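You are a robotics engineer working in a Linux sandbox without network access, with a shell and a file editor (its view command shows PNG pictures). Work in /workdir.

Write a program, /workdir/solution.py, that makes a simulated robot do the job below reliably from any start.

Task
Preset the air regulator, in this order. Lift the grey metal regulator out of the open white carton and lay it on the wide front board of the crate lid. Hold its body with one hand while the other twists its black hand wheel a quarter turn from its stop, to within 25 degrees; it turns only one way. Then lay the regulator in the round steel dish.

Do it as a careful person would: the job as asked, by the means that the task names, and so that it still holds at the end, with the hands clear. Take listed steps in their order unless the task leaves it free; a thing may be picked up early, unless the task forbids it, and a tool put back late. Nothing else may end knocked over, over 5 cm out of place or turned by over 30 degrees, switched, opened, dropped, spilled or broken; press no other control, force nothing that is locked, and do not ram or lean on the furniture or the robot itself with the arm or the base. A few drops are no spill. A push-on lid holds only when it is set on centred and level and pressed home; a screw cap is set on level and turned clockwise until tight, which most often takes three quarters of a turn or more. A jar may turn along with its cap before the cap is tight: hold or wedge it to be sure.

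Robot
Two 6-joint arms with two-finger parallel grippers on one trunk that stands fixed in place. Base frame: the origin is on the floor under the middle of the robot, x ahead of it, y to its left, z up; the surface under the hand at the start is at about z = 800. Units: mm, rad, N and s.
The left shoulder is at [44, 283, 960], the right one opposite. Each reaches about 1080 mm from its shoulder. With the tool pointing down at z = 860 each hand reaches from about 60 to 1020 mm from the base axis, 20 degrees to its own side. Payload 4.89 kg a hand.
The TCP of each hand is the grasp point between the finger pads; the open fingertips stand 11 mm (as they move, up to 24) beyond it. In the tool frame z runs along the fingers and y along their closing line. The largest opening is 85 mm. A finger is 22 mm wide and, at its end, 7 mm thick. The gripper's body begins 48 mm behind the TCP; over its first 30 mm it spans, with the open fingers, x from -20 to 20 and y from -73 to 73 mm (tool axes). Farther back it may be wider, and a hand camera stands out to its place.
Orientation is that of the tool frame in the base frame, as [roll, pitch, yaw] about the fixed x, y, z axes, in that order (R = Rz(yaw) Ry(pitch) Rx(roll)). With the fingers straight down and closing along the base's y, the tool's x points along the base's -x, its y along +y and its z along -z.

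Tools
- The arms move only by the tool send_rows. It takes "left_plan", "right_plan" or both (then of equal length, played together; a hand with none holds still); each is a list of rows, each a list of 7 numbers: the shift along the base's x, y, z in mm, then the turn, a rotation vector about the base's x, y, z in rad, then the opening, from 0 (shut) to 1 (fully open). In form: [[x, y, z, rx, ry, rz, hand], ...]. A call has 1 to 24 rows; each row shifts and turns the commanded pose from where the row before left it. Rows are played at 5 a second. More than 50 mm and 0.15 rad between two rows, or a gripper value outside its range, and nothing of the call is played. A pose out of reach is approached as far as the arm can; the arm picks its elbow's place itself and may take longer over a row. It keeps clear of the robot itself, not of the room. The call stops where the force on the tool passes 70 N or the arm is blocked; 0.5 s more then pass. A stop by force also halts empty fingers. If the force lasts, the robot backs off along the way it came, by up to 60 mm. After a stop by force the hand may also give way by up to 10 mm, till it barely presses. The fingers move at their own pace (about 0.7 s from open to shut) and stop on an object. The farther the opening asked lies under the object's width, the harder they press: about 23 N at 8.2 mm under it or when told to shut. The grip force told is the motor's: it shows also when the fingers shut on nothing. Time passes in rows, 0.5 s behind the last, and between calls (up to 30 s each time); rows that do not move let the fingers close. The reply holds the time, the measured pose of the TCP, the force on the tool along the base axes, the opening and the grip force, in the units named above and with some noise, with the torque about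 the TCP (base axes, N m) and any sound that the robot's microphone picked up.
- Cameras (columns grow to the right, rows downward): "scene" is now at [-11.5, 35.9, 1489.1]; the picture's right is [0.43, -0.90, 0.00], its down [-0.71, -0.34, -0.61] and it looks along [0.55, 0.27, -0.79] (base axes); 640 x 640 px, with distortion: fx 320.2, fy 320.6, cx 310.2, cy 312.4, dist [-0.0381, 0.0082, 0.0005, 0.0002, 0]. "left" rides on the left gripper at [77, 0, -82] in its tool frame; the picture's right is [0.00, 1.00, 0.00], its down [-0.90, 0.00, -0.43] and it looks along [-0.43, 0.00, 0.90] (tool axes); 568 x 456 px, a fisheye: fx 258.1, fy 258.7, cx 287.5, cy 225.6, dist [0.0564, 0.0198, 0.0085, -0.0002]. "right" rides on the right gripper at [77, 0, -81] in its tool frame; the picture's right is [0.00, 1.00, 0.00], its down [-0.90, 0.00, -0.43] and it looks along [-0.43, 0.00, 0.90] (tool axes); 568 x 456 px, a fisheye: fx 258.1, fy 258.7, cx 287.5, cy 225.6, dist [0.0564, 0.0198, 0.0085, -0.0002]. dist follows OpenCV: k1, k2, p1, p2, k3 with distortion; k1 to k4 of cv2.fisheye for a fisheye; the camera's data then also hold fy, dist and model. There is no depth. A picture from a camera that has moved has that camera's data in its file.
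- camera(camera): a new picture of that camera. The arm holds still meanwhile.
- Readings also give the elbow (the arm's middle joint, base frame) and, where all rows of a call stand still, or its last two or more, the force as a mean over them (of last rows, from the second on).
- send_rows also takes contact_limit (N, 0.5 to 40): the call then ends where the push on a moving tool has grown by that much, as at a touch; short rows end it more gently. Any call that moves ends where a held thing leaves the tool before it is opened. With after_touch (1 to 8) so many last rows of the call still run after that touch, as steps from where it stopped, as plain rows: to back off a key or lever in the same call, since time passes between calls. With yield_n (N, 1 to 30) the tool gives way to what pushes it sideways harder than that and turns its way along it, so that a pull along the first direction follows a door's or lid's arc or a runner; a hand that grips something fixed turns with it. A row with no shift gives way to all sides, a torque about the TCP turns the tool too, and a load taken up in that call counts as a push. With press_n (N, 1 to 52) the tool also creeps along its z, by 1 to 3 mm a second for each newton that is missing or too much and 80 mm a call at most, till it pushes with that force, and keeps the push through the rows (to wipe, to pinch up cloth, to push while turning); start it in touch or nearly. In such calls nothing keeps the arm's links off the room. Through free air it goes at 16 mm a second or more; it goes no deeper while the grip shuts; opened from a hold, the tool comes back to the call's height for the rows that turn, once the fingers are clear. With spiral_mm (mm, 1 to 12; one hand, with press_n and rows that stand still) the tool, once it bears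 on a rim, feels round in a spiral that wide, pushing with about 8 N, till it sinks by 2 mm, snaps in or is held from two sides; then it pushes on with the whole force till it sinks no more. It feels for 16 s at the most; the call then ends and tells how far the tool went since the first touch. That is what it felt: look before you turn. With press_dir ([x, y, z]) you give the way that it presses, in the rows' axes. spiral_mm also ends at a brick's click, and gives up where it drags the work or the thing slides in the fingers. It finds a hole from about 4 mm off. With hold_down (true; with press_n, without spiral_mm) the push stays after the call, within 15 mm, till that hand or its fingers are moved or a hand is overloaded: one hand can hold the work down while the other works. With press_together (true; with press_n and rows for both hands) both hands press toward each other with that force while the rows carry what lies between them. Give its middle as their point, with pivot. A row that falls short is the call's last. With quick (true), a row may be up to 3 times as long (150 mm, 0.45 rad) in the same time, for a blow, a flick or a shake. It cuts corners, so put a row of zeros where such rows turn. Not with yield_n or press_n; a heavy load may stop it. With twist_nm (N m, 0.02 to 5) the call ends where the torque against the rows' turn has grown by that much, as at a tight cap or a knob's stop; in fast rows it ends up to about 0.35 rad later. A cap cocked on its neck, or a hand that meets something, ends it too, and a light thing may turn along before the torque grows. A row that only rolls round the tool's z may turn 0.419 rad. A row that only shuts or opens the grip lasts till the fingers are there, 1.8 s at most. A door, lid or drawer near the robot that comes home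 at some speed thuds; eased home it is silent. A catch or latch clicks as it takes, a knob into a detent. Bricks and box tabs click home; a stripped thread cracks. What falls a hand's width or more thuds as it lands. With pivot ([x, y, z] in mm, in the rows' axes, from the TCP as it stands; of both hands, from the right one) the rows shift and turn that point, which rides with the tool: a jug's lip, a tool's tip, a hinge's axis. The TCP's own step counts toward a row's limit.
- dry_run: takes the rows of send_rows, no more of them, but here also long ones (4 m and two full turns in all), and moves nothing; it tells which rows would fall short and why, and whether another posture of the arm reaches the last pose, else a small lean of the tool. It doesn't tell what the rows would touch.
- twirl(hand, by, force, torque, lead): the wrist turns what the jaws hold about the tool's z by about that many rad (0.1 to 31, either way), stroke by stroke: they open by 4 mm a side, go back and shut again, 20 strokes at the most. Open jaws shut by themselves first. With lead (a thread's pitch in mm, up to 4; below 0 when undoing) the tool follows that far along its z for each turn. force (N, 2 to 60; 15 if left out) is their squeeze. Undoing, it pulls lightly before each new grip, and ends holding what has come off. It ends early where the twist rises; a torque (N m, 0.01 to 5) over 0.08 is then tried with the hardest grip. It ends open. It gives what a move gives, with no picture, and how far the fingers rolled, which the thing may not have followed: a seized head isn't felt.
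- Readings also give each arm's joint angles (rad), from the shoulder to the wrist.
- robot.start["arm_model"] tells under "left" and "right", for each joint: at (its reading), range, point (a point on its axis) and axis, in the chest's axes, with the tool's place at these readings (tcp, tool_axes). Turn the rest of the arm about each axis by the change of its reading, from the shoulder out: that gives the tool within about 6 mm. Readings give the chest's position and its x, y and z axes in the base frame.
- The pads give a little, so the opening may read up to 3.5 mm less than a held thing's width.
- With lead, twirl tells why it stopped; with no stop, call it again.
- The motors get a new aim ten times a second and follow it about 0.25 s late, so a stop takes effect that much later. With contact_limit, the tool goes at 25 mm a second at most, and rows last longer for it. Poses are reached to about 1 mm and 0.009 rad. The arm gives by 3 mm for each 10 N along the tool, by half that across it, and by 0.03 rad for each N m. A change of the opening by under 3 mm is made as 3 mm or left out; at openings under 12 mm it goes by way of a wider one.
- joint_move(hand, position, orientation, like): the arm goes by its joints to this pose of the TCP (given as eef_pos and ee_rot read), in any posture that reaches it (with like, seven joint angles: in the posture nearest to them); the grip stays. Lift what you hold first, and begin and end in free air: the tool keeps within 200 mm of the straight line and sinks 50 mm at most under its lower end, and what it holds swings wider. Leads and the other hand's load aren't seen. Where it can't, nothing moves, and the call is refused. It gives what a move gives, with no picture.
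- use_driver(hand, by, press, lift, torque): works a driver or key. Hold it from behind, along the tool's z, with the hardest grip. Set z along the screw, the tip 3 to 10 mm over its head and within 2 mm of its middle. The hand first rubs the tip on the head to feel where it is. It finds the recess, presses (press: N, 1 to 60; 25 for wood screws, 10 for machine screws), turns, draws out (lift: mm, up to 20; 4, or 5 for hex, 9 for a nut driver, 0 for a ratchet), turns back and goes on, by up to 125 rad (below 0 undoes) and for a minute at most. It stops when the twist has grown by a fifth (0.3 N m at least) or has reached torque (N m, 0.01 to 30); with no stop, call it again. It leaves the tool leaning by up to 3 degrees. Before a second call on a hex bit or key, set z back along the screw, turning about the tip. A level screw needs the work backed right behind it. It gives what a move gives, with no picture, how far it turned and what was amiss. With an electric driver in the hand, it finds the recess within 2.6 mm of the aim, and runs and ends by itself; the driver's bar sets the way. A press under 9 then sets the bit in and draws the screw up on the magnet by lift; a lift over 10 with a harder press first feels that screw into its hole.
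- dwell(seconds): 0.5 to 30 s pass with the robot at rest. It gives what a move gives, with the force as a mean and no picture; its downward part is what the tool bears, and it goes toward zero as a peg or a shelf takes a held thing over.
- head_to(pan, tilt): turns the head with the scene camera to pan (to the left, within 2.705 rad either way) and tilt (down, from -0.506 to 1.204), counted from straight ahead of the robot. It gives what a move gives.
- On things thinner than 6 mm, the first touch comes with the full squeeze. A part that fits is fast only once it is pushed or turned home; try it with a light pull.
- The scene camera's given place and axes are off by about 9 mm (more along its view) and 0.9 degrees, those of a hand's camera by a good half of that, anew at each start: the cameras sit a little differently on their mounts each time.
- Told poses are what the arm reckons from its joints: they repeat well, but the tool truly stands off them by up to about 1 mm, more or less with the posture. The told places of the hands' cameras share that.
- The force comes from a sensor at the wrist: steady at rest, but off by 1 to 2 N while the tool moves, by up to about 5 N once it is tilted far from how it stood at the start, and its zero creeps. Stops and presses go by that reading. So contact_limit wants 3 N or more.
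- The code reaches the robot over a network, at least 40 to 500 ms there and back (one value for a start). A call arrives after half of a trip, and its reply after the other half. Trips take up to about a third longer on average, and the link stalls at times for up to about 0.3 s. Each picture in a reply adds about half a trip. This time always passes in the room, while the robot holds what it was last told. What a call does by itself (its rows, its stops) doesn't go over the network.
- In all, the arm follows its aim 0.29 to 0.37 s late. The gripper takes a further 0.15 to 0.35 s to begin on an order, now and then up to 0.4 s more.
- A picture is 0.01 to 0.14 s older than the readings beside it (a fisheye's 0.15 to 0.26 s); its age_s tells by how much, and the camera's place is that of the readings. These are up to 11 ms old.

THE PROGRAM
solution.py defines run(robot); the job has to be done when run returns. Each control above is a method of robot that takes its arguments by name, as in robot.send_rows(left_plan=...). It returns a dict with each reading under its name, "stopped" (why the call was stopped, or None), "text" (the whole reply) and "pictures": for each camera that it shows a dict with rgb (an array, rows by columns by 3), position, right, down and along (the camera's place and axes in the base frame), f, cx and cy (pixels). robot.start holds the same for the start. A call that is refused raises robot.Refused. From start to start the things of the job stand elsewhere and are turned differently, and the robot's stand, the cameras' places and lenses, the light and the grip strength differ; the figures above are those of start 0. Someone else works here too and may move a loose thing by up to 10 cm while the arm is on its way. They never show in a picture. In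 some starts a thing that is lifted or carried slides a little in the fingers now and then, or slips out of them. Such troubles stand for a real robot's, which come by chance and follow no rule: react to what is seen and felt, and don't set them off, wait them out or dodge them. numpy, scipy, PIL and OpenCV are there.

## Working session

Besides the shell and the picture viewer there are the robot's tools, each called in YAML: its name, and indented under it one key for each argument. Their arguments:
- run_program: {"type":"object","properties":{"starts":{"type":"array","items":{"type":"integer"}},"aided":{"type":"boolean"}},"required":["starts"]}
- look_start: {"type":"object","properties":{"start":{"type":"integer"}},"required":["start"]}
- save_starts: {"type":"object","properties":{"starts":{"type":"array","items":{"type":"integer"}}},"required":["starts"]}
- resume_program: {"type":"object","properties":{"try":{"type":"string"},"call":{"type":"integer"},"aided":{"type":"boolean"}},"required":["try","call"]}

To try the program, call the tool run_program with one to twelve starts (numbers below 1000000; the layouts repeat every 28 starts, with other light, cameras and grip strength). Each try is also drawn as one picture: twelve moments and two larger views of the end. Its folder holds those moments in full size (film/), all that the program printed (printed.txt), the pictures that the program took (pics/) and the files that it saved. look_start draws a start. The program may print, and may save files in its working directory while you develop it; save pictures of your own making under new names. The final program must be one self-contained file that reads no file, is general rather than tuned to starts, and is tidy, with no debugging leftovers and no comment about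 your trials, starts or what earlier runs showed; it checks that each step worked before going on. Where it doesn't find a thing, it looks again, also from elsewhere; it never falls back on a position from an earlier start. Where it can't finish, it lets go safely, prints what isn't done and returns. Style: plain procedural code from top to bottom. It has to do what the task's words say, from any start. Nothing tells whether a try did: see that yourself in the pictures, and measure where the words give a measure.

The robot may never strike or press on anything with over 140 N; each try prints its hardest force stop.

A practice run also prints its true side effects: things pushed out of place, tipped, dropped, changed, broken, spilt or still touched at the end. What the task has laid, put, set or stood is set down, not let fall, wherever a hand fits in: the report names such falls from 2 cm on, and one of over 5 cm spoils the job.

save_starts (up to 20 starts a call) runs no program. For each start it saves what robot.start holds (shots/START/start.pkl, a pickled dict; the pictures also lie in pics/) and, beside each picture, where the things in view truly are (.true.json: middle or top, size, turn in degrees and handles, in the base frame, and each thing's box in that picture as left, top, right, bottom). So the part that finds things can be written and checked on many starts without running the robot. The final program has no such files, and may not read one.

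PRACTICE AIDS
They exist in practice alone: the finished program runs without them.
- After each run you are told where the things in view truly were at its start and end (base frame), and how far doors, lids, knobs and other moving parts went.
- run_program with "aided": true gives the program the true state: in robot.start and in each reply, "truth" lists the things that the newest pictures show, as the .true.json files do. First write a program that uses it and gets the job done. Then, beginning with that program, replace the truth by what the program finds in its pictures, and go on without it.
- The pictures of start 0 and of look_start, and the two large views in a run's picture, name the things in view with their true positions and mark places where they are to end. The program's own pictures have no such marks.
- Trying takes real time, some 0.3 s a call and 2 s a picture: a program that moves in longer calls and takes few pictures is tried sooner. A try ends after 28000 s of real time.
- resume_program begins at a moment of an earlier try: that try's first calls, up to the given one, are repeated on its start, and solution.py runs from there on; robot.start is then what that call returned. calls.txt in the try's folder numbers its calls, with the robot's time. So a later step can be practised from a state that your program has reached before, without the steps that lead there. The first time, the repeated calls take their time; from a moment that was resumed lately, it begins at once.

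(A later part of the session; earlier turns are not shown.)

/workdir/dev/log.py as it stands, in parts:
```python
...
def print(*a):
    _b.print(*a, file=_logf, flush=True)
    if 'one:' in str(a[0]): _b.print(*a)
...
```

run_program:
  starts: [1243,2811,2809,5619,5603,5600]
  aided: true

```text
start 1243: the program ran to its end; ended at 247 s after 131 calls; force stops 0; side effects: none; picture: runs/023_start1243/film.png
truly, at the start (base frame, mm): air regulator middle [951.0, 141.0, 828.0], turned -88.0 degrees; front lid board top [515.0, -30.0, 817.0], turned -90.0 degrees; regulator hand wheel middle [954.0, 46.0, 828.0], turned to -0.0 degrees (shut 0.0, open 2160.0); parts dish top [488.0, -396.0, 831.0], turned -104.0 degrees; steel parts dish middle [488.0, -396.0, 838.0], turned -104.0 degrees; 53 mm O-ring middle [716.0, -217.0, 804.0], turned -90.0 degrees; 45 mm O-ring middle [724.0, -204.0, 808.0], turned -90.0 degrees; flat flange gasket middle [716.0, -215.0, 801.0], turned -90.0 degrees; 9 x 16 x 3.5 mm stem seal middle [722.0, -209.0, 803.0], turned -90.0 degrees; o-ring bag middle [744.0, -215.0, 804.0]; small o-ring bag middle [770.0, -215.0, 802.0]; 28 x 50 x 5 mm rod seal middle [728.0, -103.0, 804.0], turned -90.0 degrees; 8 x 20 x 6 mm valve seat middle [705.0, 162.0, 804.0], turned -90.0 degrees; 28 x 50 x 7 mm rod seal middle [746.0, -107.0, 810.0], turned -90.0 degrees; 46 mm O-ring middle [749.0, -101.0, 815.0], turned -91.0 degrees; grey rubber washer middle [734.0, -106.0, 801.0], turned -90.0 degrees
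truly, at the end (base frame, mm): air regulator middle [487.0, -402.0, 859.0], turned -91.0 degrees; front lid board top [515.0, -30.0, 817.0], turned -90.0 degrees; regulator hand wheel middle [486.0, -496.0, 865.0], turned to 83.5 degrees (shut 0.0, open 2160.0); parts dish top [488.0, -396.0, 831.0], turned -104.0 degrees; regulator adjusting screw middle [486.0, -477.0, 864.0], slid to 0.3 (shut 0.0, open 8.0); steel parts dish middle [488.0, -396.0, 838.0], turned -104.0 degrees; 53 mm O-ring middle [716.0, -217.0, 804.0], turned -90.0 degrees; 32 mm O-ring middle [740.0, 420.0, 802.0], turned -90.0 degrees; flat flange gasket middle [716.0, -215.0, 801.0], turned -90.0 degrees; 9 x 16 x 3.5 mm stem seal middle [722.0, -209.0, 803.0], turned -90.0 degrees; 45 mm O-ring middle [724.0, -204.0, 808.0], turned -90.0 degrees; adjustable spanner middle [740.0, -490.0, 808.0], turned -65.0 degrees; o-ring bag middle [744.0, -215.0, 804.0]; 32 mm O-ring middle [775.0, 395.0, 802.0], turned -90.0 degrees; 14 mm O-ring middle [764.0, -230.0, 802.0], turned -90.0 degrees; open poly bag middle [782.0, 408.0, 801.0]
truly, parts that move: regulator hand wheel turns from 0 (shut) to 2160 (open) degrees: -0 at the start, -0 to 88.1 on the way, 83.5 at the end; carton lid turns from 0 (shut) to 150 (open) degrees: 150 at the start, 150 to 150 on the way, 150 at the end; regulator adjusting screw slides from 0 (shut) to 8 (open) mm: -0 at the start, -0 to 0.3 on the way, 0.3 at the end
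Done: the regulator is preset and lies in the dish.

start 2811: the program ran to its end; ended at 157 s after 84 calls; force stops 0; side effects: none; picture: runs/023_start2811/film.png
truly, at the start (base frame, mm): air regulator middle [951.0, 142.0, 828.0], turned -88.0 degrees; front lid board top [515.0, -30.0, 817.0], turned -90.0 degrees; regulator hand wheel middle [954.0, 47.0, 828.0], turned to -0.0 degrees (shut 0.0, open 2160.0); parts dish top [488.0, -396.0, 831.0], turned -104.0 degrees; steel parts dish middle [488.0, -396.0, 838.0], turned -104.0 degrees; 53 mm O-ring middle [716.0, -217.0, 804.0], turned -90.0 degrees; flat flange gasket middle [716.0, -215.0, 801.0], turned -90.0 degrees; 45 mm O-ring middle [724.0, -204.0, 808.0], turned -90.0 degrees; 9 x 16 x 3.5 mm stem seal middle [722.0, -209.0, 803.0], turned -90.0 degrees; 8 x 20 x 6 mm valve seat middle [705.0, 162.0, 804.0], turned -90.0 degrees; grey wiper ring middle [735.0, 202.0, 805.0], turned -90.0 degrees; o-ring bag middle [745.0, -215.0, 804.0]; rubber valve cup middle [735.0, 162.0, 806.0], turned -90.0 degrees; chevron seal set middle [722.0, 108.0, 814.0], turned -90.0 degrees; grey guide bush middle [760.0, 202.0, 808.0], turned -55.0 degrees; small cup bag middle [746.0, 163.0, 804.0]
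truly, at the end (base frame, mm): air regulator middle [487.0, -402.0, 859.0], turned -90.0 degrees; front lid board top [515.0, -30.0, 817.0], turned -90.0 degrees; regulator hand wheel middle [487.0, -497.0, 865.0], turned to 88.9 degrees (shut 0.0, open 2160.0); parts dish top [488.0, -396.0, 831.0], turned -104.0 degrees; regulator adjusting screw middle [487.0, -478.0, 864.0], slid to 0.3 (shut 0.0, open 8.0); steel parts dish middle [488.0, -396.0, 838.0], turned -104.0 degrees; 32 mm O-ring middle [740.0, 420.0, 802.0], turned -90.0 degrees; 53 mm O-ring middle [716.0, -217.0, 804.0], turned -90.0 degrees; flat flange gasket middle [716.0, -215.0, 801.0], turned -90.0 degrees; 9 x 16 x 3.5 mm stem seal middle [722.0, -209.0, 803.0], turned -90.0 degrees; 45 mm O-ring middle [724.0, -204.0, 808.0], turned -90.0 degrees; adjustable spanner middle [740.0, -490.0, 808.0], turned -65.0 degrees; o-ring bag middle [745.0, -215.0, 804.0]; open poly bag middle [782.0, 408.0, 801.0]; 14 mm O-ring middle [764.0, -230.0, 802.0], turned -90.0 degrees; 14 mm O-ring middle [764.0, -215.0, 802.0], turned -90.0 degrees
truly, parts that move: regulator hand wheel turns from 0 (shut) to 2160 (open) degrees: -0 at the start, -0 to 89 on the way, 88.9 at the end; carton lid turns from 0 (shut) to 150 (open) degrees: 150 at the start, 150 to 150 on the way, 150 at the end; regulator adjusting screw slides from 0 (shut) to 8 (open) mm: -0 at the start, -0 to 0.3 on the way, 0.3 at the end
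Done: the regulator is preset and lies in the dish.

start 2809: the program ran to its end; ended at 312 s after 146 calls; force stops 0; side effects: none; picture: runs/023_start2809/film.png
truly, at the start (base frame, mm): air regulator middle [901.0, 191.0, 828.0], turned -88.0 degrees; front lid board top [465.0, 20.0, 817.0], turned -90.0 degrees; regulator hand wheel middle [904.0, 96.0, 828.0], turned to -0.0 degrees (shut 0.0, open 2160.0); parts dish top [393.0, -285.0, 831.0], turned 100.0 degrees; chevron seal set middle [672.0, 158.0, 814.0], turned -90.0 degrees; 8 x 20 x 6 mm valve seat middle [655.0, 212.0, 804.0], turned -90.0 degrees; rubber valve cup middle [685.0, 212.0, 806.0], turned -90.0 degrees; grey wiper ring middle [685.0, 252.0, 805.0], turned -90.0 degrees; dark red port plug middle [672.0, 158.0, 806.0], turned -90.0 degrees; adjustable spanner middle [690.0, -440.0, 808.0], turned -65.0 degrees; small cup bag middle [696.0, 213.0, 804.0]; chevron seal set middle [698.0, 119.0, 821.0], turned 122.0 degrees; grey guide bush middle [710.0, 252.0, 808.0], turned -55.0 degrees; chevron seal set middle [718.0, 158.0, 814.0], turned -90.0 degrees; thermal switch middle [655.0, 127.0, 804.0], turned -88.0 degrees; valve parts bag middle [713.0, 231.0, 805.0]
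truly, at the end (base frame, mm): air regulator middle [393.0, -286.0, 859.0], turned -90.0 degrees; front lid board top [465.0, 20.0, 817.0], turned -90.0 degrees; regulator hand wheel middle [394.0, -381.0, 864.0], turned to 72.6 degrees (shut 0.0, open 2160.0); regulator adjusting screw middle [394.0, -361.0, 863.0], slid to 0.3 (shut 0.0, open 8.0); steel parts dish middle [393.0, -285.0, 838.0], turned 100.0 degrees; 32 mm O-ring middle [690.0, 470.0, 802.0], turned -90.0 degrees; 32 mm O-ring middle [725.0, 445.0, 802.0], turned -90.0 degrees; grey wiper ring middle [685.0, 252.0, 805.0], turned -90.0 degrees; open poly bag middle [732.0, 458.0, 801.0]; 8 x 20 x 6 mm valve seat middle [655.0, 212.0, 804.0], turned -90.0 degrees; grey guide bush middle [710.0, 252.0, 808.0], turned -55.0 degrees; small bush bag middle [708.0, 253.0, 803.0]; 53 mm O-ring middle [666.0, -167.0, 804.0], turned -90.0 degrees; rubber valve cup middle [685.0, 212.0, 806.0], turned -90.0 degrees; flat flange gasket middle [666.0, -165.0, 801.0], turned -90.0 degrees; 9 x 16 x 3.5 mm stem seal middle [672.0, -159.0, 803.0], turned -90.0 degrees
truly, parts that move: regulator hand wheel turns from 0 (shut) to 2160 (open) degrees: -0 at the start, -0 to 87.5 on the way, 72.6 at the end; carton lid turns from 0 (shut) to 150 (open) degrees: 150 at the start, 150 to 150 on the way, 150 at the end; regulator adjusting screw slides from 0 (shut) to 8 (open) mm: -0 at the start, -0 to 0.3 on the way, 0.3 at the end
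Done: the regulator is preset and lies in the dish.

start 5619: the program ran to its end; ended at 156 s after 84 calls; force stops 0; side effects: none; picture: runs/023_start5619/film.png
truly, at the start (base frame, mm): air regulator middle [901.0, 242.0, 828.0], turned -88.0 degrees; front lid board top [465.0, 70.0, 817.0], turned -90.0 degrees; regulator hand wheel middle [904.0, 147.0, 828.0], turned to -0.0 degrees (shut 0.0, open 2160.0); parts dish top [490.0, -197.0, 831.0], turned -10.0 degrees; steel parts dish middle [490.0, -197.0, 838.0], turned -10.0 degrees; 8 x 20 x 6 mm valve seat middle [655.0, 262.0, 804.0], turned -90.0 degrees; chevron seal set middle [672.0, 208.0, 814.0], turned -90.0 degrees; grey wiper ring middle [685.0, 302.0, 805.0], turned -90.0 degrees; rubber valve cup middle [685.0, 262.0, 806.0], turned -90.0 degrees; small cup bag middle [696.0, 263.0, 804.0]; grey guide bush middle [710.0, 302.0, 808.0], turned -55.0 degrees; small bush bag middle [708.0, 303.0, 803.0]; valve parts bag middle [713.0, 281.0, 805.0]; thermal switch middle [655.0, 178.0, 804.0], turned -88.0 degrees; chevron seal set middle [698.0, 169.0, 821.0], turned 122.0 degrees; chevron seal set middle [718.0, 208.0, 814.0], turned -90.0 degrees
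truly, at the end (base frame, mm): air regulator middle [491.0, -203.0, 859.0], turned -90.0 degrees; front lid board top [465.0, 70.0, 817.0], turned -90.0 degrees; regulator hand wheel middle [490.0, -297.0, 865.0], turned to 89.5 degrees (shut 0.0, open 2160.0); parts dish top [490.0, -197.0, 831.0], turned -10.0 degrees; regulator adjusting screw middle [490.0, -278.0, 863.0], slid to 0.3 (shut 0.0, open 8.0); steel parts dish middle [490.0, -197.0, 838.0], turned -10.0 degrees; 53 mm O-ring middle [666.0, -117.0, 804.0], turned -90.0 degrees; flat flange gasket middle [666.0, -115.0, 801.0], turned -90.0 degrees; 45 mm O-ring middle [674.0, -104.0, 808.0], turned -90.0 degrees; 9 x 16 x 3.5 mm stem seal middle [672.0, -109.0, 803.0], turned -90.0 degrees; o-ring bag middle [695.0, -115.0, 804.0]; 14 mm O-ring middle [714.0, -130.0, 802.0], turned -90.0 degrees; 14 mm O-ring middle [714.0, -115.0, 802.0], turned -90.0 degrees; small o-ring bag middle [720.0, -115.0, 802.0]; 14 mm O-ring middle [727.0, -123.0, 803.0], turned -90.0 degrees; 8 x 20 x 6 mm valve seat middle [655.0, 262.0, 804.0], turned -90.0 degrees
truly, parts that move: regulator hand wheel turns from 0 (shut) to 2160 (open) degrees: -0 at the start, -0 to 89.8 on the way, 89.5 at the end; carton lid turns from 0 (shut) to 150 (open) degrees: 150 at the start, 150 to 150 on the way, 150 at the end; regulator adjusting screw slides from 0 (shut) to 8 (open) mm: -0 at the start, -0 to 0.3 on the way, 0.3 at the end
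Done: the regulator is preset and lies in the dish.

start 5603: the program ran to its end; ended at 154 s after 84 calls; force stops 0; side effects: none; picture: runs/023_start5603/film.png
truly, at the start (base frame, mm): air regulator middle [951.0, 191.0, 828.0], turned -88.0 degrees; front lid board top [515.0, 20.0, 817.0], turned -90.0 degrees; regulator hand wheel middle [954.0, 96.0, 828.0], turned to -0.0 degrees (shut 0.0, open 2160.0); parts dish top [509.0, -262.0, 831.0], turned -44.0 degrees; steel parts dish middle [509.0, -262.0, 838.0], turned -44.0 degrees; 53 mm O-ring middle [716.0, -167.0, 804.0], turned -90.0 degrees; 45 mm O-ring middle [724.0, -154.0, 808.0], turned -90.0 degrees; flat flange gasket middle [716.0, -165.0, 801.0], turned -90.0 degrees; 9 x 16 x 3.5 mm stem seal middle [722.0, -159.0, 803.0], turned -90.0 degrees; o-ring bag middle [745.0, -165.0, 804.0]; 14 mm O-ring middle [764.0, -180.0, 802.0], turned -90.0 degrees; small o-ring bag middle [770.0, -165.0, 802.0]; steel hex nipple middle [832.0, -169.0, 810.0], turned 88.0 degrees; adjustable spanner middle [740.0, -440.0, 808.0], turned -65.0 degrees; 28 x 50 x 7 mm rod seal middle [746.0, -57.0, 810.0], turned -90.0 degrees; 46 mm O-ring middle [749.0, -51.0, 815.0], turned -91.0 degrees
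truly, at the end (base frame, mm): air regulator middle [509.0, -265.0, 859.0], turned -90.0 degrees; front lid board top [515.0, 20.0, 817.0], turned -90.0 degrees; regulator hand wheel middle [508.0, -360.0, 864.0], turned to 88.4 degrees (shut 0.0, open 2160.0); parts dish top [509.0, -262.0, 831.0], turned -44.0 degrees; regulator adjusting screw middle [508.0, -341.0, 863.0], slid to 0.3 (shut 0.0, open 8.0); steel parts dish middle [509.0, -262.0, 838.0], turned -44.0 degrees; 53 mm O-ring middle [716.0, -167.0, 804.0], turned -90.0 degrees; flat flange gasket middle [716.0, -165.0, 801.0], turned -90.0 degrees; 45 mm O-ring middle [724.0, -154.0, 808.0], turned -90.0 degrees; 9 x 16 x 3.5 mm stem seal middle [722.0, -159.0, 803.0], turned -90.0 degrees; o-ring bag middle [745.0, -165.0, 804.0]; 14 mm O-ring middle [764.0, -180.0, 802.0], turned -90.0 degrees; 14 mm O-ring middle [764.0, -165.0, 802.0], turned -90.0 degrees; small o-ring bag middle [770.0, -165.0, 802.0]; 14 mm O-ring middle [777.0, -173.0, 803.0], turned -90.0 degrees; 32 mm O-ring middle [740.0, 470.0, 802.0], turned -90.0 degrees
truly, parts that move: regulator hand wheel turns from 0 (shut) to 2160 (open) degrees: -0 at the start, -0 to 88.5 on the way, 88.4 at the end; carton lid turns from 0 (shut) to 150 (open) degrees: 150 at the start, 150 to 150 on the way, 150 at the end; regulator adjusting screw slides from 0 (shut) to 8 (open) mm: -0 at the start, -0 to 0.3 on the way, 0.3 at the end
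Done: the regulator is preset and lies in the dish.

start 5600: the program ran to its end; ended at 162 s after 84 calls; force stops 0; side effects: none; picture: runs/023_start5600/film.png
truly, at the start (base frame, mm): air regulator middle [851.0, 141.0, 828.0], turned -88.0 degrees; front lid board top [415.0, -30.0, 817.0], turned -90.0 degrees; regulator hand wheel middle [854.0, 46.0, 828.0], turned to -0.0 degrees (shut 0.0, open 2160.0); parts dish top [459.0, -208.0, 831.0], turned -25.0 degrees; 53 mm O-ring middle [616.0, -217.0, 804.0], turned -90.0 degrees; 45 mm O-ring middle [624.0, -204.0, 808.0], turned -90.0 degrees; steel parts dish middle [459.0, -208.0, 838.0], turned -25.0 degrees; flat flange gasket middle [616.0, -215.0, 801.0], turned -90.0 degrees; 9 x 16 x 3.5 mm stem seal middle [622.0, -209.0, 803.0], turned -90.0 degrees; o-ring bag middle [644.0, -215.0, 804.0]; 14 mm O-ring middle [664.0, -230.0, 802.0], turned -90.0 degrees; 14 mm O-ring middle [664.0, -215.0, 802.0], turned -90.0 degrees; 14 mm O-ring middle [677.0, -223.0, 803.0], turned -90.0 degrees; small o-ring bag middle [670.0, -215.0, 802.0]; chevron seal set middle [622.0, 108.0, 814.0], turned -90.0 degrees; 8 x 20 x 6 mm valve seat middle [605.0, 162.0, 804.0], turned -90.0 degrees
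truly, at the end (base frame, mm): air regulator middle [459.0, -212.0, 859.0], turned -90.0 degrees; front lid board top [415.0, -30.0, 817.0], turned -90.0 degrees; regulator hand wheel middle [459.0, -307.0, 865.0], turned to 88.7 degrees (shut 0.0, open 2160.0); parts dish top [459.0, -208.0, 831.0], turned -25.0 degrees; regulator adjusting screw middle [459.0, -287.0, 863.0], slid to 0.3 (shut 0.0, open 8.0); steel parts dish middle [459.0, -208.0, 838.0], turned -25.0 degrees; 45 mm O-ring middle [624.0, -204.0, 808.0], turned -90.0 degrees; 53 mm O-ring middle [616.0, -217.0, 804.0], turned -90.0 degrees; flat flange gasket middle [616.0, -215.0, 801.0], turned -90.0 degrees; 9 x 16 x 3.5 mm stem seal middle [622.0, -209.0, 803.0], turned -90.0 degrees; 32 mm O-ring middle [640.0, 420.0, 802.0], turned -90.0 degrees; 28 x 50 x 5 mm rod seal middle [628.0, -103.0, 804.0], turned -90.0 degrees; 46 mm O-ring middle [649.0, -101.0, 815.0], turned -91.0 degrees; 28 x 50 x 7 mm rod seal middle [646.0, -107.0, 810.0], turned -90.0 degrees; grey rubber washer middle [634.0, -105.0, 801.0], turned -90.0 degrees; o-ring bag middle [644.0, -215.0, 804.0]
truly, parts that move: regulator hand wheel turns from 0 (shut) to 2160 (open) degrees: -0 at the start, -0 to 89 on the way, 88.7 at the end; carton lid turns from 0 (shut) to 150 (open) degrees: 150 at the start, 150 to 150 on the way, 150 at the end; regulator adjusting screw slides from 0 (shut) to 8 (open) mm: -0 at the start, -0 to 0.3 on the way, 0.3 at the end
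Done: the regulator is preset and lies in the dish.
```

```bash
cd /workdir; cat /tmp/stress2.txt; wc runs/023_start2809/log.txt; cut -c1-220 runs/023_start2809/log.txt | tail -130
```

```text
dish   none    n 41 min 0.77 p10 0.83 med 0.95 | err med 0.7 p90 1.5 max 2.3 miss 0 | 013_start9/p20
false  none    n144 max 0.46 014_start29/p24
findB  none    n 99 min 0.00 p10 0.67 med 0.78 | err med 1.2 p90 3.5 max 10.1 miss 2 | 013_start11/p08
findC  none    n 34 min 0.70 p10 0.76 med 0.80 | err med 1.2 p90 2.5 max 3.5 miss 0 | 014_start31/p03
hoverB none    n 80 min 0.62 p10 0.65 med 0.72 | err med 1.0 p90 1.9 max 4.3 miss 0 | 013_start10/p13
hoverC none    n 34 min 0.53 p10 0.67 med 0.77 | err med 1.2 p90 2.2 max 2.6 miss 0 | 013_start10/p08
indish none    n 20 min 0.71 p10 0.79 med 0.83 | err med 2.3 p90 4.7 max 5.5 miss 0 | 011_start17/p21
  60  832 4435 runs/023_start2809/log.txt
#3 p01 find_board: 455 true [465.0, 20.0, 817.0]
#3 p01 fit_dish: 0.13 [580.  93. 859.] err [186.8 378.4   0. ]
#6 p02 fit_dish: 0.89 [ 394. -285.  859.] err [ 0.8  0.1 -0. ]
#10 p03 see_regulator: 0.84/0.77 n14 [901. 191. 828.] h271 p-0 r0 err [ 0.   0.2 -0.   0.   0.  -0.4] wheel -0
#13 p04 see_regulator: 0.68/0.67 n3 [901. 192. 828.] h271 p0 r-0 err [-0.9  0.2  0.  -0.  -0.  -0.4] wheel -0
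#16 p04 set_fingers: left w 52.1 F [-0.2, 0.5, 2.7]
#16 p04 grip: NARROW
   #18 t=38.7 left STOP row 16 (left hand): the held thing left the tool; the comma [454.8, 96.8, 951.2] F [0.1, 0.3, 0.4] T [-0.03, 0.02, -0.01] w 39.6 []
#18 p04 carry: FAILED
#21 p04 let_go: done
#24 p05 see_regulator: 0.78/0.72 n14 [397.  71. 843.] h263 p-0 r-0 err [-1.6  0.5 -2.1 -0.  -4.1  0.6] wheel 2
#27 p06 see_regulator: 0.68/0.45 n3 [396.  65. 841.] h262 p-4 r-6 err [ 4.2  0.2 -3.5 -6.1 -0.3  0.4] wheel 2
#30 p07 see_regulator: 0.74/0.14 n3 [395.  66. 842.] h262 p-4 r-6 err [ 3.3 -0.3 -3.  -6.2 -0.6  0.3] wheel 2
#33 p07 set_fingers: left w 52.1 F [0.0, 0.5, 0.5]
#33 p07 grip: DEEP
#37 p08 check_hold: 0.67 [455.  93. 883.] h269 p0 r-0 err [ 0.3 -0.3  1.5 -0.3 -0.  -0.6] wheel 2 slid [-2.3 -0.2  1.4 -0.3  0.2 -0.6]
   #40 t=79.6 left STOP row 6 (left hand): the force on the tool changed by as much [455.5, 87.5, 858.1] F [-0.2, 0.1, -2.3] T [-0.03, 0.01, 0.02] w 52.1 []
#46 p09 see_regulator: 0.74/0.59 n3 [457.  86. 837.] h271 p-0 r-5 err [ 1.6 -0.4 -7.9 -4.8 -3.7  0.4] wheel 2
#49 p10 see_regulator: 0.75/0.49 n3 [457.  87. 846.] h270 p-4 r-2 err [-0.   0.1  0.5 -2.   0.2  0.2] wheel 2
#52 p10 set_fingers: left w 52.1 F [-0.1, 0.6, 0.2]
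#52 p10 grip: HOLDING
#55 p11 fit_regulator: 0.81 [456.  86. 846.] h270 p-4 r-2 err [ 1.  -0.6  1.1 -2.  -0.5  0.2] wheel 2
#58 p11 set_fingers: right w 40.3 F [-0.2, 1.1, -0.2]
#62 p11 set_fingers: right w 40.3 F [-0.7, 0.2, -0.1]
#66 p11 set_fingers: right w 40.9 F [0.2, 0.6, -0.2]
#70 p11 twist_wheel: turned 89.8
#78 p12 see_regulator: 0.76/0.76 n3 [457.  88. 843.] h270 p0 r-0 err [-1.   0.8 -2.1  0.  -4.1 -0.5] wheel 88
#82 p13 see_regulator: 0.77/0.55 n3 [456.  88. 843.] h270 p-3 r-4 err [-1.1  0.1 -2.  -3.7 -1.4 -0.5] wheel 88
#85 p13 set_fingers: right w 52.1 F [-0.4, 0.1, 0.0]
#85 p13 grip: DEEP
   #86 t=173.2 right STOP row 4 (right hand): the held thing left the tool; the comma [455.5, 87.3, 898.3] F [-0.2, 0.1, 1.2] T [-0.1, 0.04, -0.01] w 0.0 []
#86 p13 carry: FAILED
#86 p13 bring_to_dish: FAILED
#89 p13 let_go: done
#93 p14 see_regulator: 0.80/0.77 n16 [450.  85. 843.] h269 p0 r-0 err [-0.7  0.3 -2.1  0.  -4.1 -0.6] wheel 87
#97 p15 see_regulator: 0.73/0.54 n3 [450.  84. 845.] h269 p-4 r-5 err [-0.1 -0.3 -0.3 -4.7  0.  -0.1] wheel 87
#100 p15 set_fingers: right w 52.1 F [-0.3, 0.5, 0.4]
#100 p15 grip: DEEP
   #103 t=213.0 right STOP row 4 (right hand): the held thing left the tool; the comma [422.7, -91.1, 932.6] F [0.0, 0.1, -0.5] T [-0.01, -0.02, -0.02] w 26.7 []
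#103 p15 carry: FAILED
#103 p15 bring_to_dish: FAILED
#106 p15 let_go: done
#110 p16 see_regulator: 0.90/0.89 n16 [423. -97. 843.] h269 p-0 r-0 err [-0.9  0.8 -2.1  0.  -4.1 -0.2] wheel 86
#114 p17 see_regulator: 0.82/0.60 n3 [422. -97. 847.] h269 p-5 r1 err [-1.4  0.2  1.8  1.4  0.7 -0.1] wheel 86
#117 p17 set_fingers: right w 52.1 F [-0.4, 0.2, -0.2]
#117 p17 grip: DEEP
   #118 t=249.4 right STOP row 6 (right hand): the held thing left the tool; the comma [421.1, -99.0, 935.8] F [0.5, 0.8, -0.1] T [-0.12, 0.06, -0.02] w 18.2 []
#118 p17 carry: FAILED
#118 p17 bring_to_dish: FAILED
#121 p17 let_go: done
#125 p18 see_regulator: 0.77/0.72 n16 [484. -97. 843.] h260 p0 r0 err [ 0.3  0.  -0.   0.  -0.   0.3] wheel 73
#129 p19 see_regulator: 0.70/0.65 n3 [485. -96. 843.] h259 p0 r-0 err [-1.2  0.3  0.  -0.  -0.  -0. ] wheel 73
#132 p19 set_fingers: right w 52.1 F [-0.1, 0.9, 0.5]
#132 p19 grip: DEEP
#136 p20 check_hold: 0.67 [ 394. -286.  925.] h270 p3 r-0 err [-0.2  0.5  1.3 -0.1  0.4 -0.2] wheel 73 slid [ 0.5  0.5  1.1 -0.2  0.4 -0.3]
#136 p20 fit_dish: 0.85 [ 394. -285.  859.] err [0.6 0.5 0. ]
   #139 t=297.7 right STOP row 7 (right hand): the force on the tool changed by as muc [393.3, -283.2, 871.9] F [0.5, 0.6, -3.3] T [-0.02, 0.04, -0.03] w 52.1 []
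#146 p21 fit_dish: 0.83 [ 394. -286.  859.] err [ 1.2 -0.7  0. ]
#146 p21 see_regulator: 0.86/0.00 n3 [ 394. -286.  859.] h270 p5 r-2 err [-0.2  0.9  0.3 -2.3 -1.9 -0.3] wheel 73
Done: the regulator is preset and lies in the dish.
```

```bash
cd /workdir; cat dev/log.py
```

```text
# ================= dev logging (not part of the final program)
import pickle as _pk, functools as _ft
np.set_printoptions(suppress=True, precision=1, linewidth=200)
import builtins as _b
_logf = open('log.txt', 'w')
def print(*a):
    _b.print(*a, file=_logf, flush=True)
    if 'one:' in str(a[0]): _b.print(*a)
_L = {'n': 0, 'T': {}, 'calls': 0}
class _Logged:
    def __init__(s, robot): s.r = robot; s.start = robot.start; s.Refused = robot.Refused
    def __getattr__(s, name):
        def call(**kw):
            r = getattr(s.r, name)(**kw); _L['calls'] += 1
            if name == 'camera':
                _L['n'] += 1
                d = dict(r); d['state'] = {k: v for k, v in state['now'].items() if k not in ('pictures', 'arm_model', 'truth')}
                d['mount'] = state['mount'][kw['camera']]; d['stack'] = list(_L['stack'])
                _pk.dump(d, open('p%02d.pkl' % _L['n'], 'wb'))
                _L['T'] = {t['name']: t for t in r.get('truth', [])}
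            else:
                extra = [l for l in r['text'].split('\n') if 'sound' in l.lower() or 'heard' in l.lower()]
                if r['stopped'] or extra:
                    h = 'left' if 'left_plan' in kw else 'right'
                    print('   #%d t=%.1f %s STOP %s' % (_L['calls'], r['t'], h, str(r['stopped'])[11:70]), r[h + '_eef_pos'], 'F', r[h + '_force'], 'T', r[h + '_torque'], 'w', r[h + '_width'], extra)
            return r
        return call
def _true():
    t = _L['T'].get('air regulator'); w = _L['T'].get('regulator hand wheel')
    if not t: return None
    c = np.array(t['centre']); a = math.radians(t['yaw']); x = np.array([math.cos(a), math.sin(a), 0])
    if w: x = unit(-unit(np.array(w['axis'])) + 2 * unit(np.array(w['centre']) - c))
    y = unit(np.cross(Z, x)); return pose(c, np.column_stack([x, y, np.cross(x, y)]))
def _err(A, B):
    D = inverse(A) @ B; return np.r_[D[:3, 3], np.degrees(Rotation.from_matrix(D[:3, :3]).as_rotvec())]
def _desc(T):
    if T is None: return 'None'
    s = '%s h%.0f p%.0f r%.0f' % (T[:3, 3].round(0), heading(T), math.degrees(math.asin(T[2, 0])), math.degrees(math.asin(T[2, 1])))
    Tt = _true(); w = _L['T'].get('regulator hand wheel')
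    return s + (' err %s' % _err(Tt, T) if Tt is not None else '') + (' wheel %.0f' % w['now'] if w else '')
_L['stack'] = []
def _wrap(name, report):
    f = globals()[name]
    @_ft.wraps(f)
    def g(*a, **k):
        _L['stack'].append(name)
        try: out = f(*a, **k)
        finally: _L['stack'].pop()
        s = report(out, *a, **k)
        if s: print('#%d p%02d %s: %s' % (_L['calls'], _L['n'], name, s))
        return out
    globals()[name] = g
def _fr(o, *a, **k):
    _L['sup'] = o[1]; _L['best'] = max(_L.get('best', 0), o[1])
    return '%.2f %s' % (o[1], _desc(o[0])) if _L['stack'][-1] == 'twist_wheel' else None
def _ll(o, *a, **k): _L['sc'] = _L.get('sc', []) + [o * _L['sup']]
def _sr(o, *a, **k):
    sc = _L.pop('sc', [0]); return '%.2f/%.2f n%d %s' % (max(sc), sc[-1], len(sc), _desc(o))
def _fd(o, *a, **k):
    t = _L['T'].get('parts dish')
    return '%.2f %s' % (o[1], o[0][:3, 3].round(0)) + (' err %s' % (o[0][:3, 3] - np.array(t['top']) - 28 * Z) if t else '')
_wrap('fit_regulator', _fr); _wrap('fit_dish', _fd); _wrap('looks_like_regulator', _ll); _wrap('see_regulator', _sr)
_ch = check_hold
def check_hold(v, h): _L['best'] = 0; return _ch(v, h)
_wrap('check_hold', lambda o, v, h: '%.2f %s slid %s' % (_L['best'], _desc(v['tool'] @ o), _err(h, o)))
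_wrap('find_mount', lambda o, *a: o[1] < .8 and '%.2f %s' % (o[1], _err(np.eye(4), o[0])))
_wrap('find_board', lambda o, *a: '%s true %s' % (o and round(o), _L['T'].get('front lid board', {}).get('top')))
_wrap('set_fingers', lambda o, r, h, op: op == 0 and '%s w %.1f F %s' % (h, o, state['now'][h + '_force']))
_wrap('move', lambda o, r, h, *w, **k: not o and not state['now']['stopped'] and 'NOT REACHED %s %s off %.1f %.1f %s' % (h, w[-1][:3, 3], *apart(tool_pose(h), w[-1]), state['now'][h + '_joint angles']))
_wrap('grip', lambda o, r, h, T, g: [n for n in ('DEEP', 'HOLDING', 'SHALLOW', 'NARROW', 'ENDS') if globals()[n] is g][0] + (' FAILED' if o is None else ''))
for _n in ('set_down', 'lay_on_board', 'preset_wheel', 'lay_in_dish', 'hover_over', 'descend', 'carry', 'bring_to_dish'):
    _wrap(_n, lambda o, *a, **k: (o is None or o is False) and 'FAILED')
_wrap('twist_wheel', lambda o, *a, **k: 'turned %.1f' % o)
_wrap('let_go', lambda o, *a, **k: 'done')
for _n in ('survey', 'find_regulator'): _wrap(_n, lambda o, *a, **k: None)
_run = run
def run(robot): _run(_Logged(robot))
```

```bash
cd /workdir; python3 - <<'EOF'
import glob,re
n=0;slipstarts=0;tot=0
for f in sorted(glob.glob('runs/*/log.txt')):
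    L=open(f).read().split('\n'); tot+=1
    last=None; lastpos=None; ev=[]; pend=None; twisted=False
    for l in L:
        if 'twist_wheel: turned' in l: twisted=True; last=None
        m=re.search(r'left the tool.*?\[([-\d.]+), ([-\d.]+), ([-\d.]+)\]',l)
        if m: pend=[float(x) for x in m.groups()]
        m=re.search(r'see_regulator: \S+ n\d+ \[(.*?)\] h(\d+).* wheel (-?\d+)',l)
        if m:
            w=int(m.group(3)); pos=[float(x) for x in m.group(1).split()]
            if pend and last is not None:
                ev.append('%s z%.0f d%.0f h%s: %d->%d'%('T' if twisted else 'u',pend[2],((pos[0]-pend[0])**2+(pos[1]-pend[1])**2)**.5,m.group(2),last,w))
            pend=None; last=w
    if ev: print(f[5:-8],' | '.join(ev))
print(tot)
EOF
cut -c1-200 runs/023_start1243/log.txt
```

```text
010_start4 u z921 d8 h272: 0->0
010_start7 u z928 d18 h256: 0->0 | u z912 d4 h266: 0->5
010_start8 T z919 d72 h270: 88->88
011_start12 T z940 d130 h256: 86->90
011_start17 u z942 d11 h306: 0->0
011_start6 u z962 d16 h258: 0->0
011_start8 T z932 d5 h269: 88->88
013_start14 u z944 d10 h270: 0->2 | T z894 d3 h270: 88->88 | T z896 d18 h262: 88->88 | T z937 d76 h222: 88->89 | T z938 d47 h195: 89->76 | T z938 d39 h244: 76->91
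013_start15 T z895 d2 h270: 88->88 | T z937 d22 h264: 88->84
014_start44 u z913 d7 h270: 0->0 | T z951 d10 h269: 85->84 | T z952 d8 h270: 84->84
023_start1243 T z894 d40 h275: 88->85 | T z936 d11 h266: 85->84
023_start2809 u z951 d63 h263: 0->2 | T z898 d6 h269: 88->87 | T z933 d6 h269: 87->86 | T z936 d63 h260: 86->73
57
#3 p01 find_board: 505 true [515.0, -30.0, 817.0]
#3 p01 fit_dish: 0.08 [646. 210. 859.] err [157.8 606.2   0. ]
#6 p02 fit_dish: 0.94 [ 488. -396.  859.] err [ 0.3 -0.5 -0. ]
#10 p03 see_regulator: 0.80/0.80 n14 [951. 142. 828.] h272 p-0 r0 err [-0.5  0.1 -0.   0.   0.  -0.1] wheel -0
#13 p04 see_regulator: 0.73/0.72 n3 [951. 141. 828.] h271 p0 r-0 err [-0.   0.5  0.  -0.  -0.  -0.3] wheel -0
   #15 t=23.9 left STOP row 8 (left hand): the force on the tool changed by as much [950.8, 148.9, 883.2] F [-2.3, 0.6, 1.7] T [-0.02, -0.15, 0.02] w 59.1 []
#18 p04 set_fingers: left w 52.4 F [1.2, 0.1, 2.6]
#18 p04 grip: NARROW
#22 p05 check_hold: 0.87 [504.  90. 920.] h270 p-1 r-2 err [-0.1  0.9  0.5 -1.9  0.4 -0.1] wheel 0 slid [-0.3 -0.2  0.9 -1.1  0.7 -0.3]
   #25 t=41.1 left STOP row 7 (left hand): the force on the tool changed by as much [503.6, 97.6, 875.1] F [-0.3, 0.2, -3.4] T [-0.01, -0.06, 0.0] w 52.4 []
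#31 p06 see_regulator: 0.83/0.74 n3 [504.  89. 843.] h270 p0 r-0 err [-0.3 -0.  -0.  -0.  -0.   0.3] wheel 0
#34 p07 see_regulator: 0.76/0.76 n3 [504.  89. 843.] h270 p-0 r0 err [-0.2 -0.3  0.   0.   0.   0.5] wheel 0
#37 p07 set_fingers: left w 52.0 F [-0.9, 0.5, 0.1]
#37 p07 grip: HOLDING
#40 p08 fit_regulator: 0.85 [504.  89. 845.] h270 p0 r-0 err [ 0.8  0.3  1.6 -0.1 -0.3  0.1] wheel 0
#43 p08 set_fingers: right w 40.4 F [-1.8, 0.0, 0.8]
#47 p08 set_fingers: right w 40.4 F [-3.4, -0.7, 0.4]
#51 p08 set_fingers: right w 40.4 F [-1.7, 0.2, 1.0]
#55 p08 twist_wheel: turned 90.0
#63 p09 see_regulator: 0.72/0.71 n3 [504.  90. 843.] h270 p0 r-0 err [-0.4  0.4 -0.  -0.  -0.   0.1] wheel 88
#67 p10 see_regulator: 0.82/0.82 n16 [475.  33. 843.] h295 p0 r-0 err [-0.3 -0.2  0.  -0.  -0.  -0.5] wheel 88
#67 p10 hover_over: FAILED
#67 p10 grip: DEEP FAILED
#71 p11 see_regulator: 0.75/0.72 n16 [475.  34. 843.] h295 p0 r-0 err [-0.6  0.4 -0.  -0.  -0.  -0.5] wheel 88
#75 p12 see_regulator: 0.67/0.60 n3 [475.  33. 843.] h295 p0 r0 err [ 0.4  0.3 -0.   0.  -0.  -0.4] wheel 88
#78 p12 set_fingers: right w 52.0 F [0.0, -0.2, 1.3]
#78 p12 grip: DEEP
   #80 t=143.7 right STOP row 8 (right hand): the held thing left the tool; the comma [481.9, -200.9, 893.7] F [-0.6, -0.6, -0.2] T [0.04, -0.08, 0.03] w 35.6 []
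#80 p12 carry: FAILED
#80 p12 bring_to_dish: FAILED
#83 p12 let_go: done
#87 p13 see_regulator: 0.76/0.76 n16 [ 478. -161.  843.] h275 p-0 r-0 err [-0.6  1.2 -0.  -0.   0.  -0.2] wheel 85
#91 p14 see_regulator: 0.66/0.56 n3 [ 478. -163.  843.] h275 p-0 r-0 err [ 0.7  0.7 -0.  -0.   0.  -0.6] wheel 85
#94 p14 set_fingers: right w 52.0 F [-0.1, -0.1, 0.2]
#94 p14 grip: DEEP
   #97 t=178.2 right STOP row 4 (right hand): the held thing left the tool; the comma [481.0, -204.4, 936.3] F [-0.7, -0.4, 0.5] T [0.07, -0.09, 0.01] w 36.0 []
#97 p14 carry: FAILED
#97 p14 bring_to_dish: FAILED
#100 p14 let_go: done
#104 p15 see_regulator: 0.78/0.71 n16 [ 484. -215.  843.] h266 p0 r-0 err [-1.1  0.  -0.  -0.  -0.  -0.6] wheel 84
#108 p16 see_regulator: 0.63/0.50 n3 [ 485. -218.  834.] h265 p5 r7 err [ 2.3  1.4 -9.1  6.9 -5.1 -0.9] wheel 84
#111 p17 see_regulator: 0.58/0.51 n42 [ 485. -217.  843.] h265 p0 r-0 err [ 0.6  1.2 -0.  -0.  -0.  -0.8] wheel 84
#114 p18 see_regulator: 0.64/0.57 n3 [ 485. -217.  843.] h265 p-0 r-0 err [ 0.8  0.9 -0.  -0.   0.  -0.8] wheel 84
#117 p18 set_fingers: right w 52.0 F [0.3, 0.2, 0.7]
#117 p18 grip: DEEP
#121 p19 check_hold: 0.68 [ 488. -399.  923.] h271 p1 r-1 err [-0.3  0.5 -0.8 -0.8  2.9  0.6] wheel 84 slid [-1.1  1.  -1.1 -0.7  2.6  1. ]
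#121 p19 fit_dish: 0.99 [ 489. -396.  859.] err [0.5 0.1 0. ]
   #124 t=234.6 right STOP row 8 (right hand): the force on the tool changed by as muc [486.7, -401.3, 875.5] F [-0.2, 0.0, -2.6] T [0.08, 0.0, 0.02] w 52.0 []
#131 p20 fit_dish: 0.94 [ 488. -396.  859.] err [0.4 0.4 0. ]
#131 p20 see_regulator: 0.77/0.00 n3 [ 487. -400.  860.] h269 p5 r2 err [-1.7 -0.1  0.9  2.4 -1.   0. ] wheel 84
Done: the regulator is preset and lies in the dish.
```

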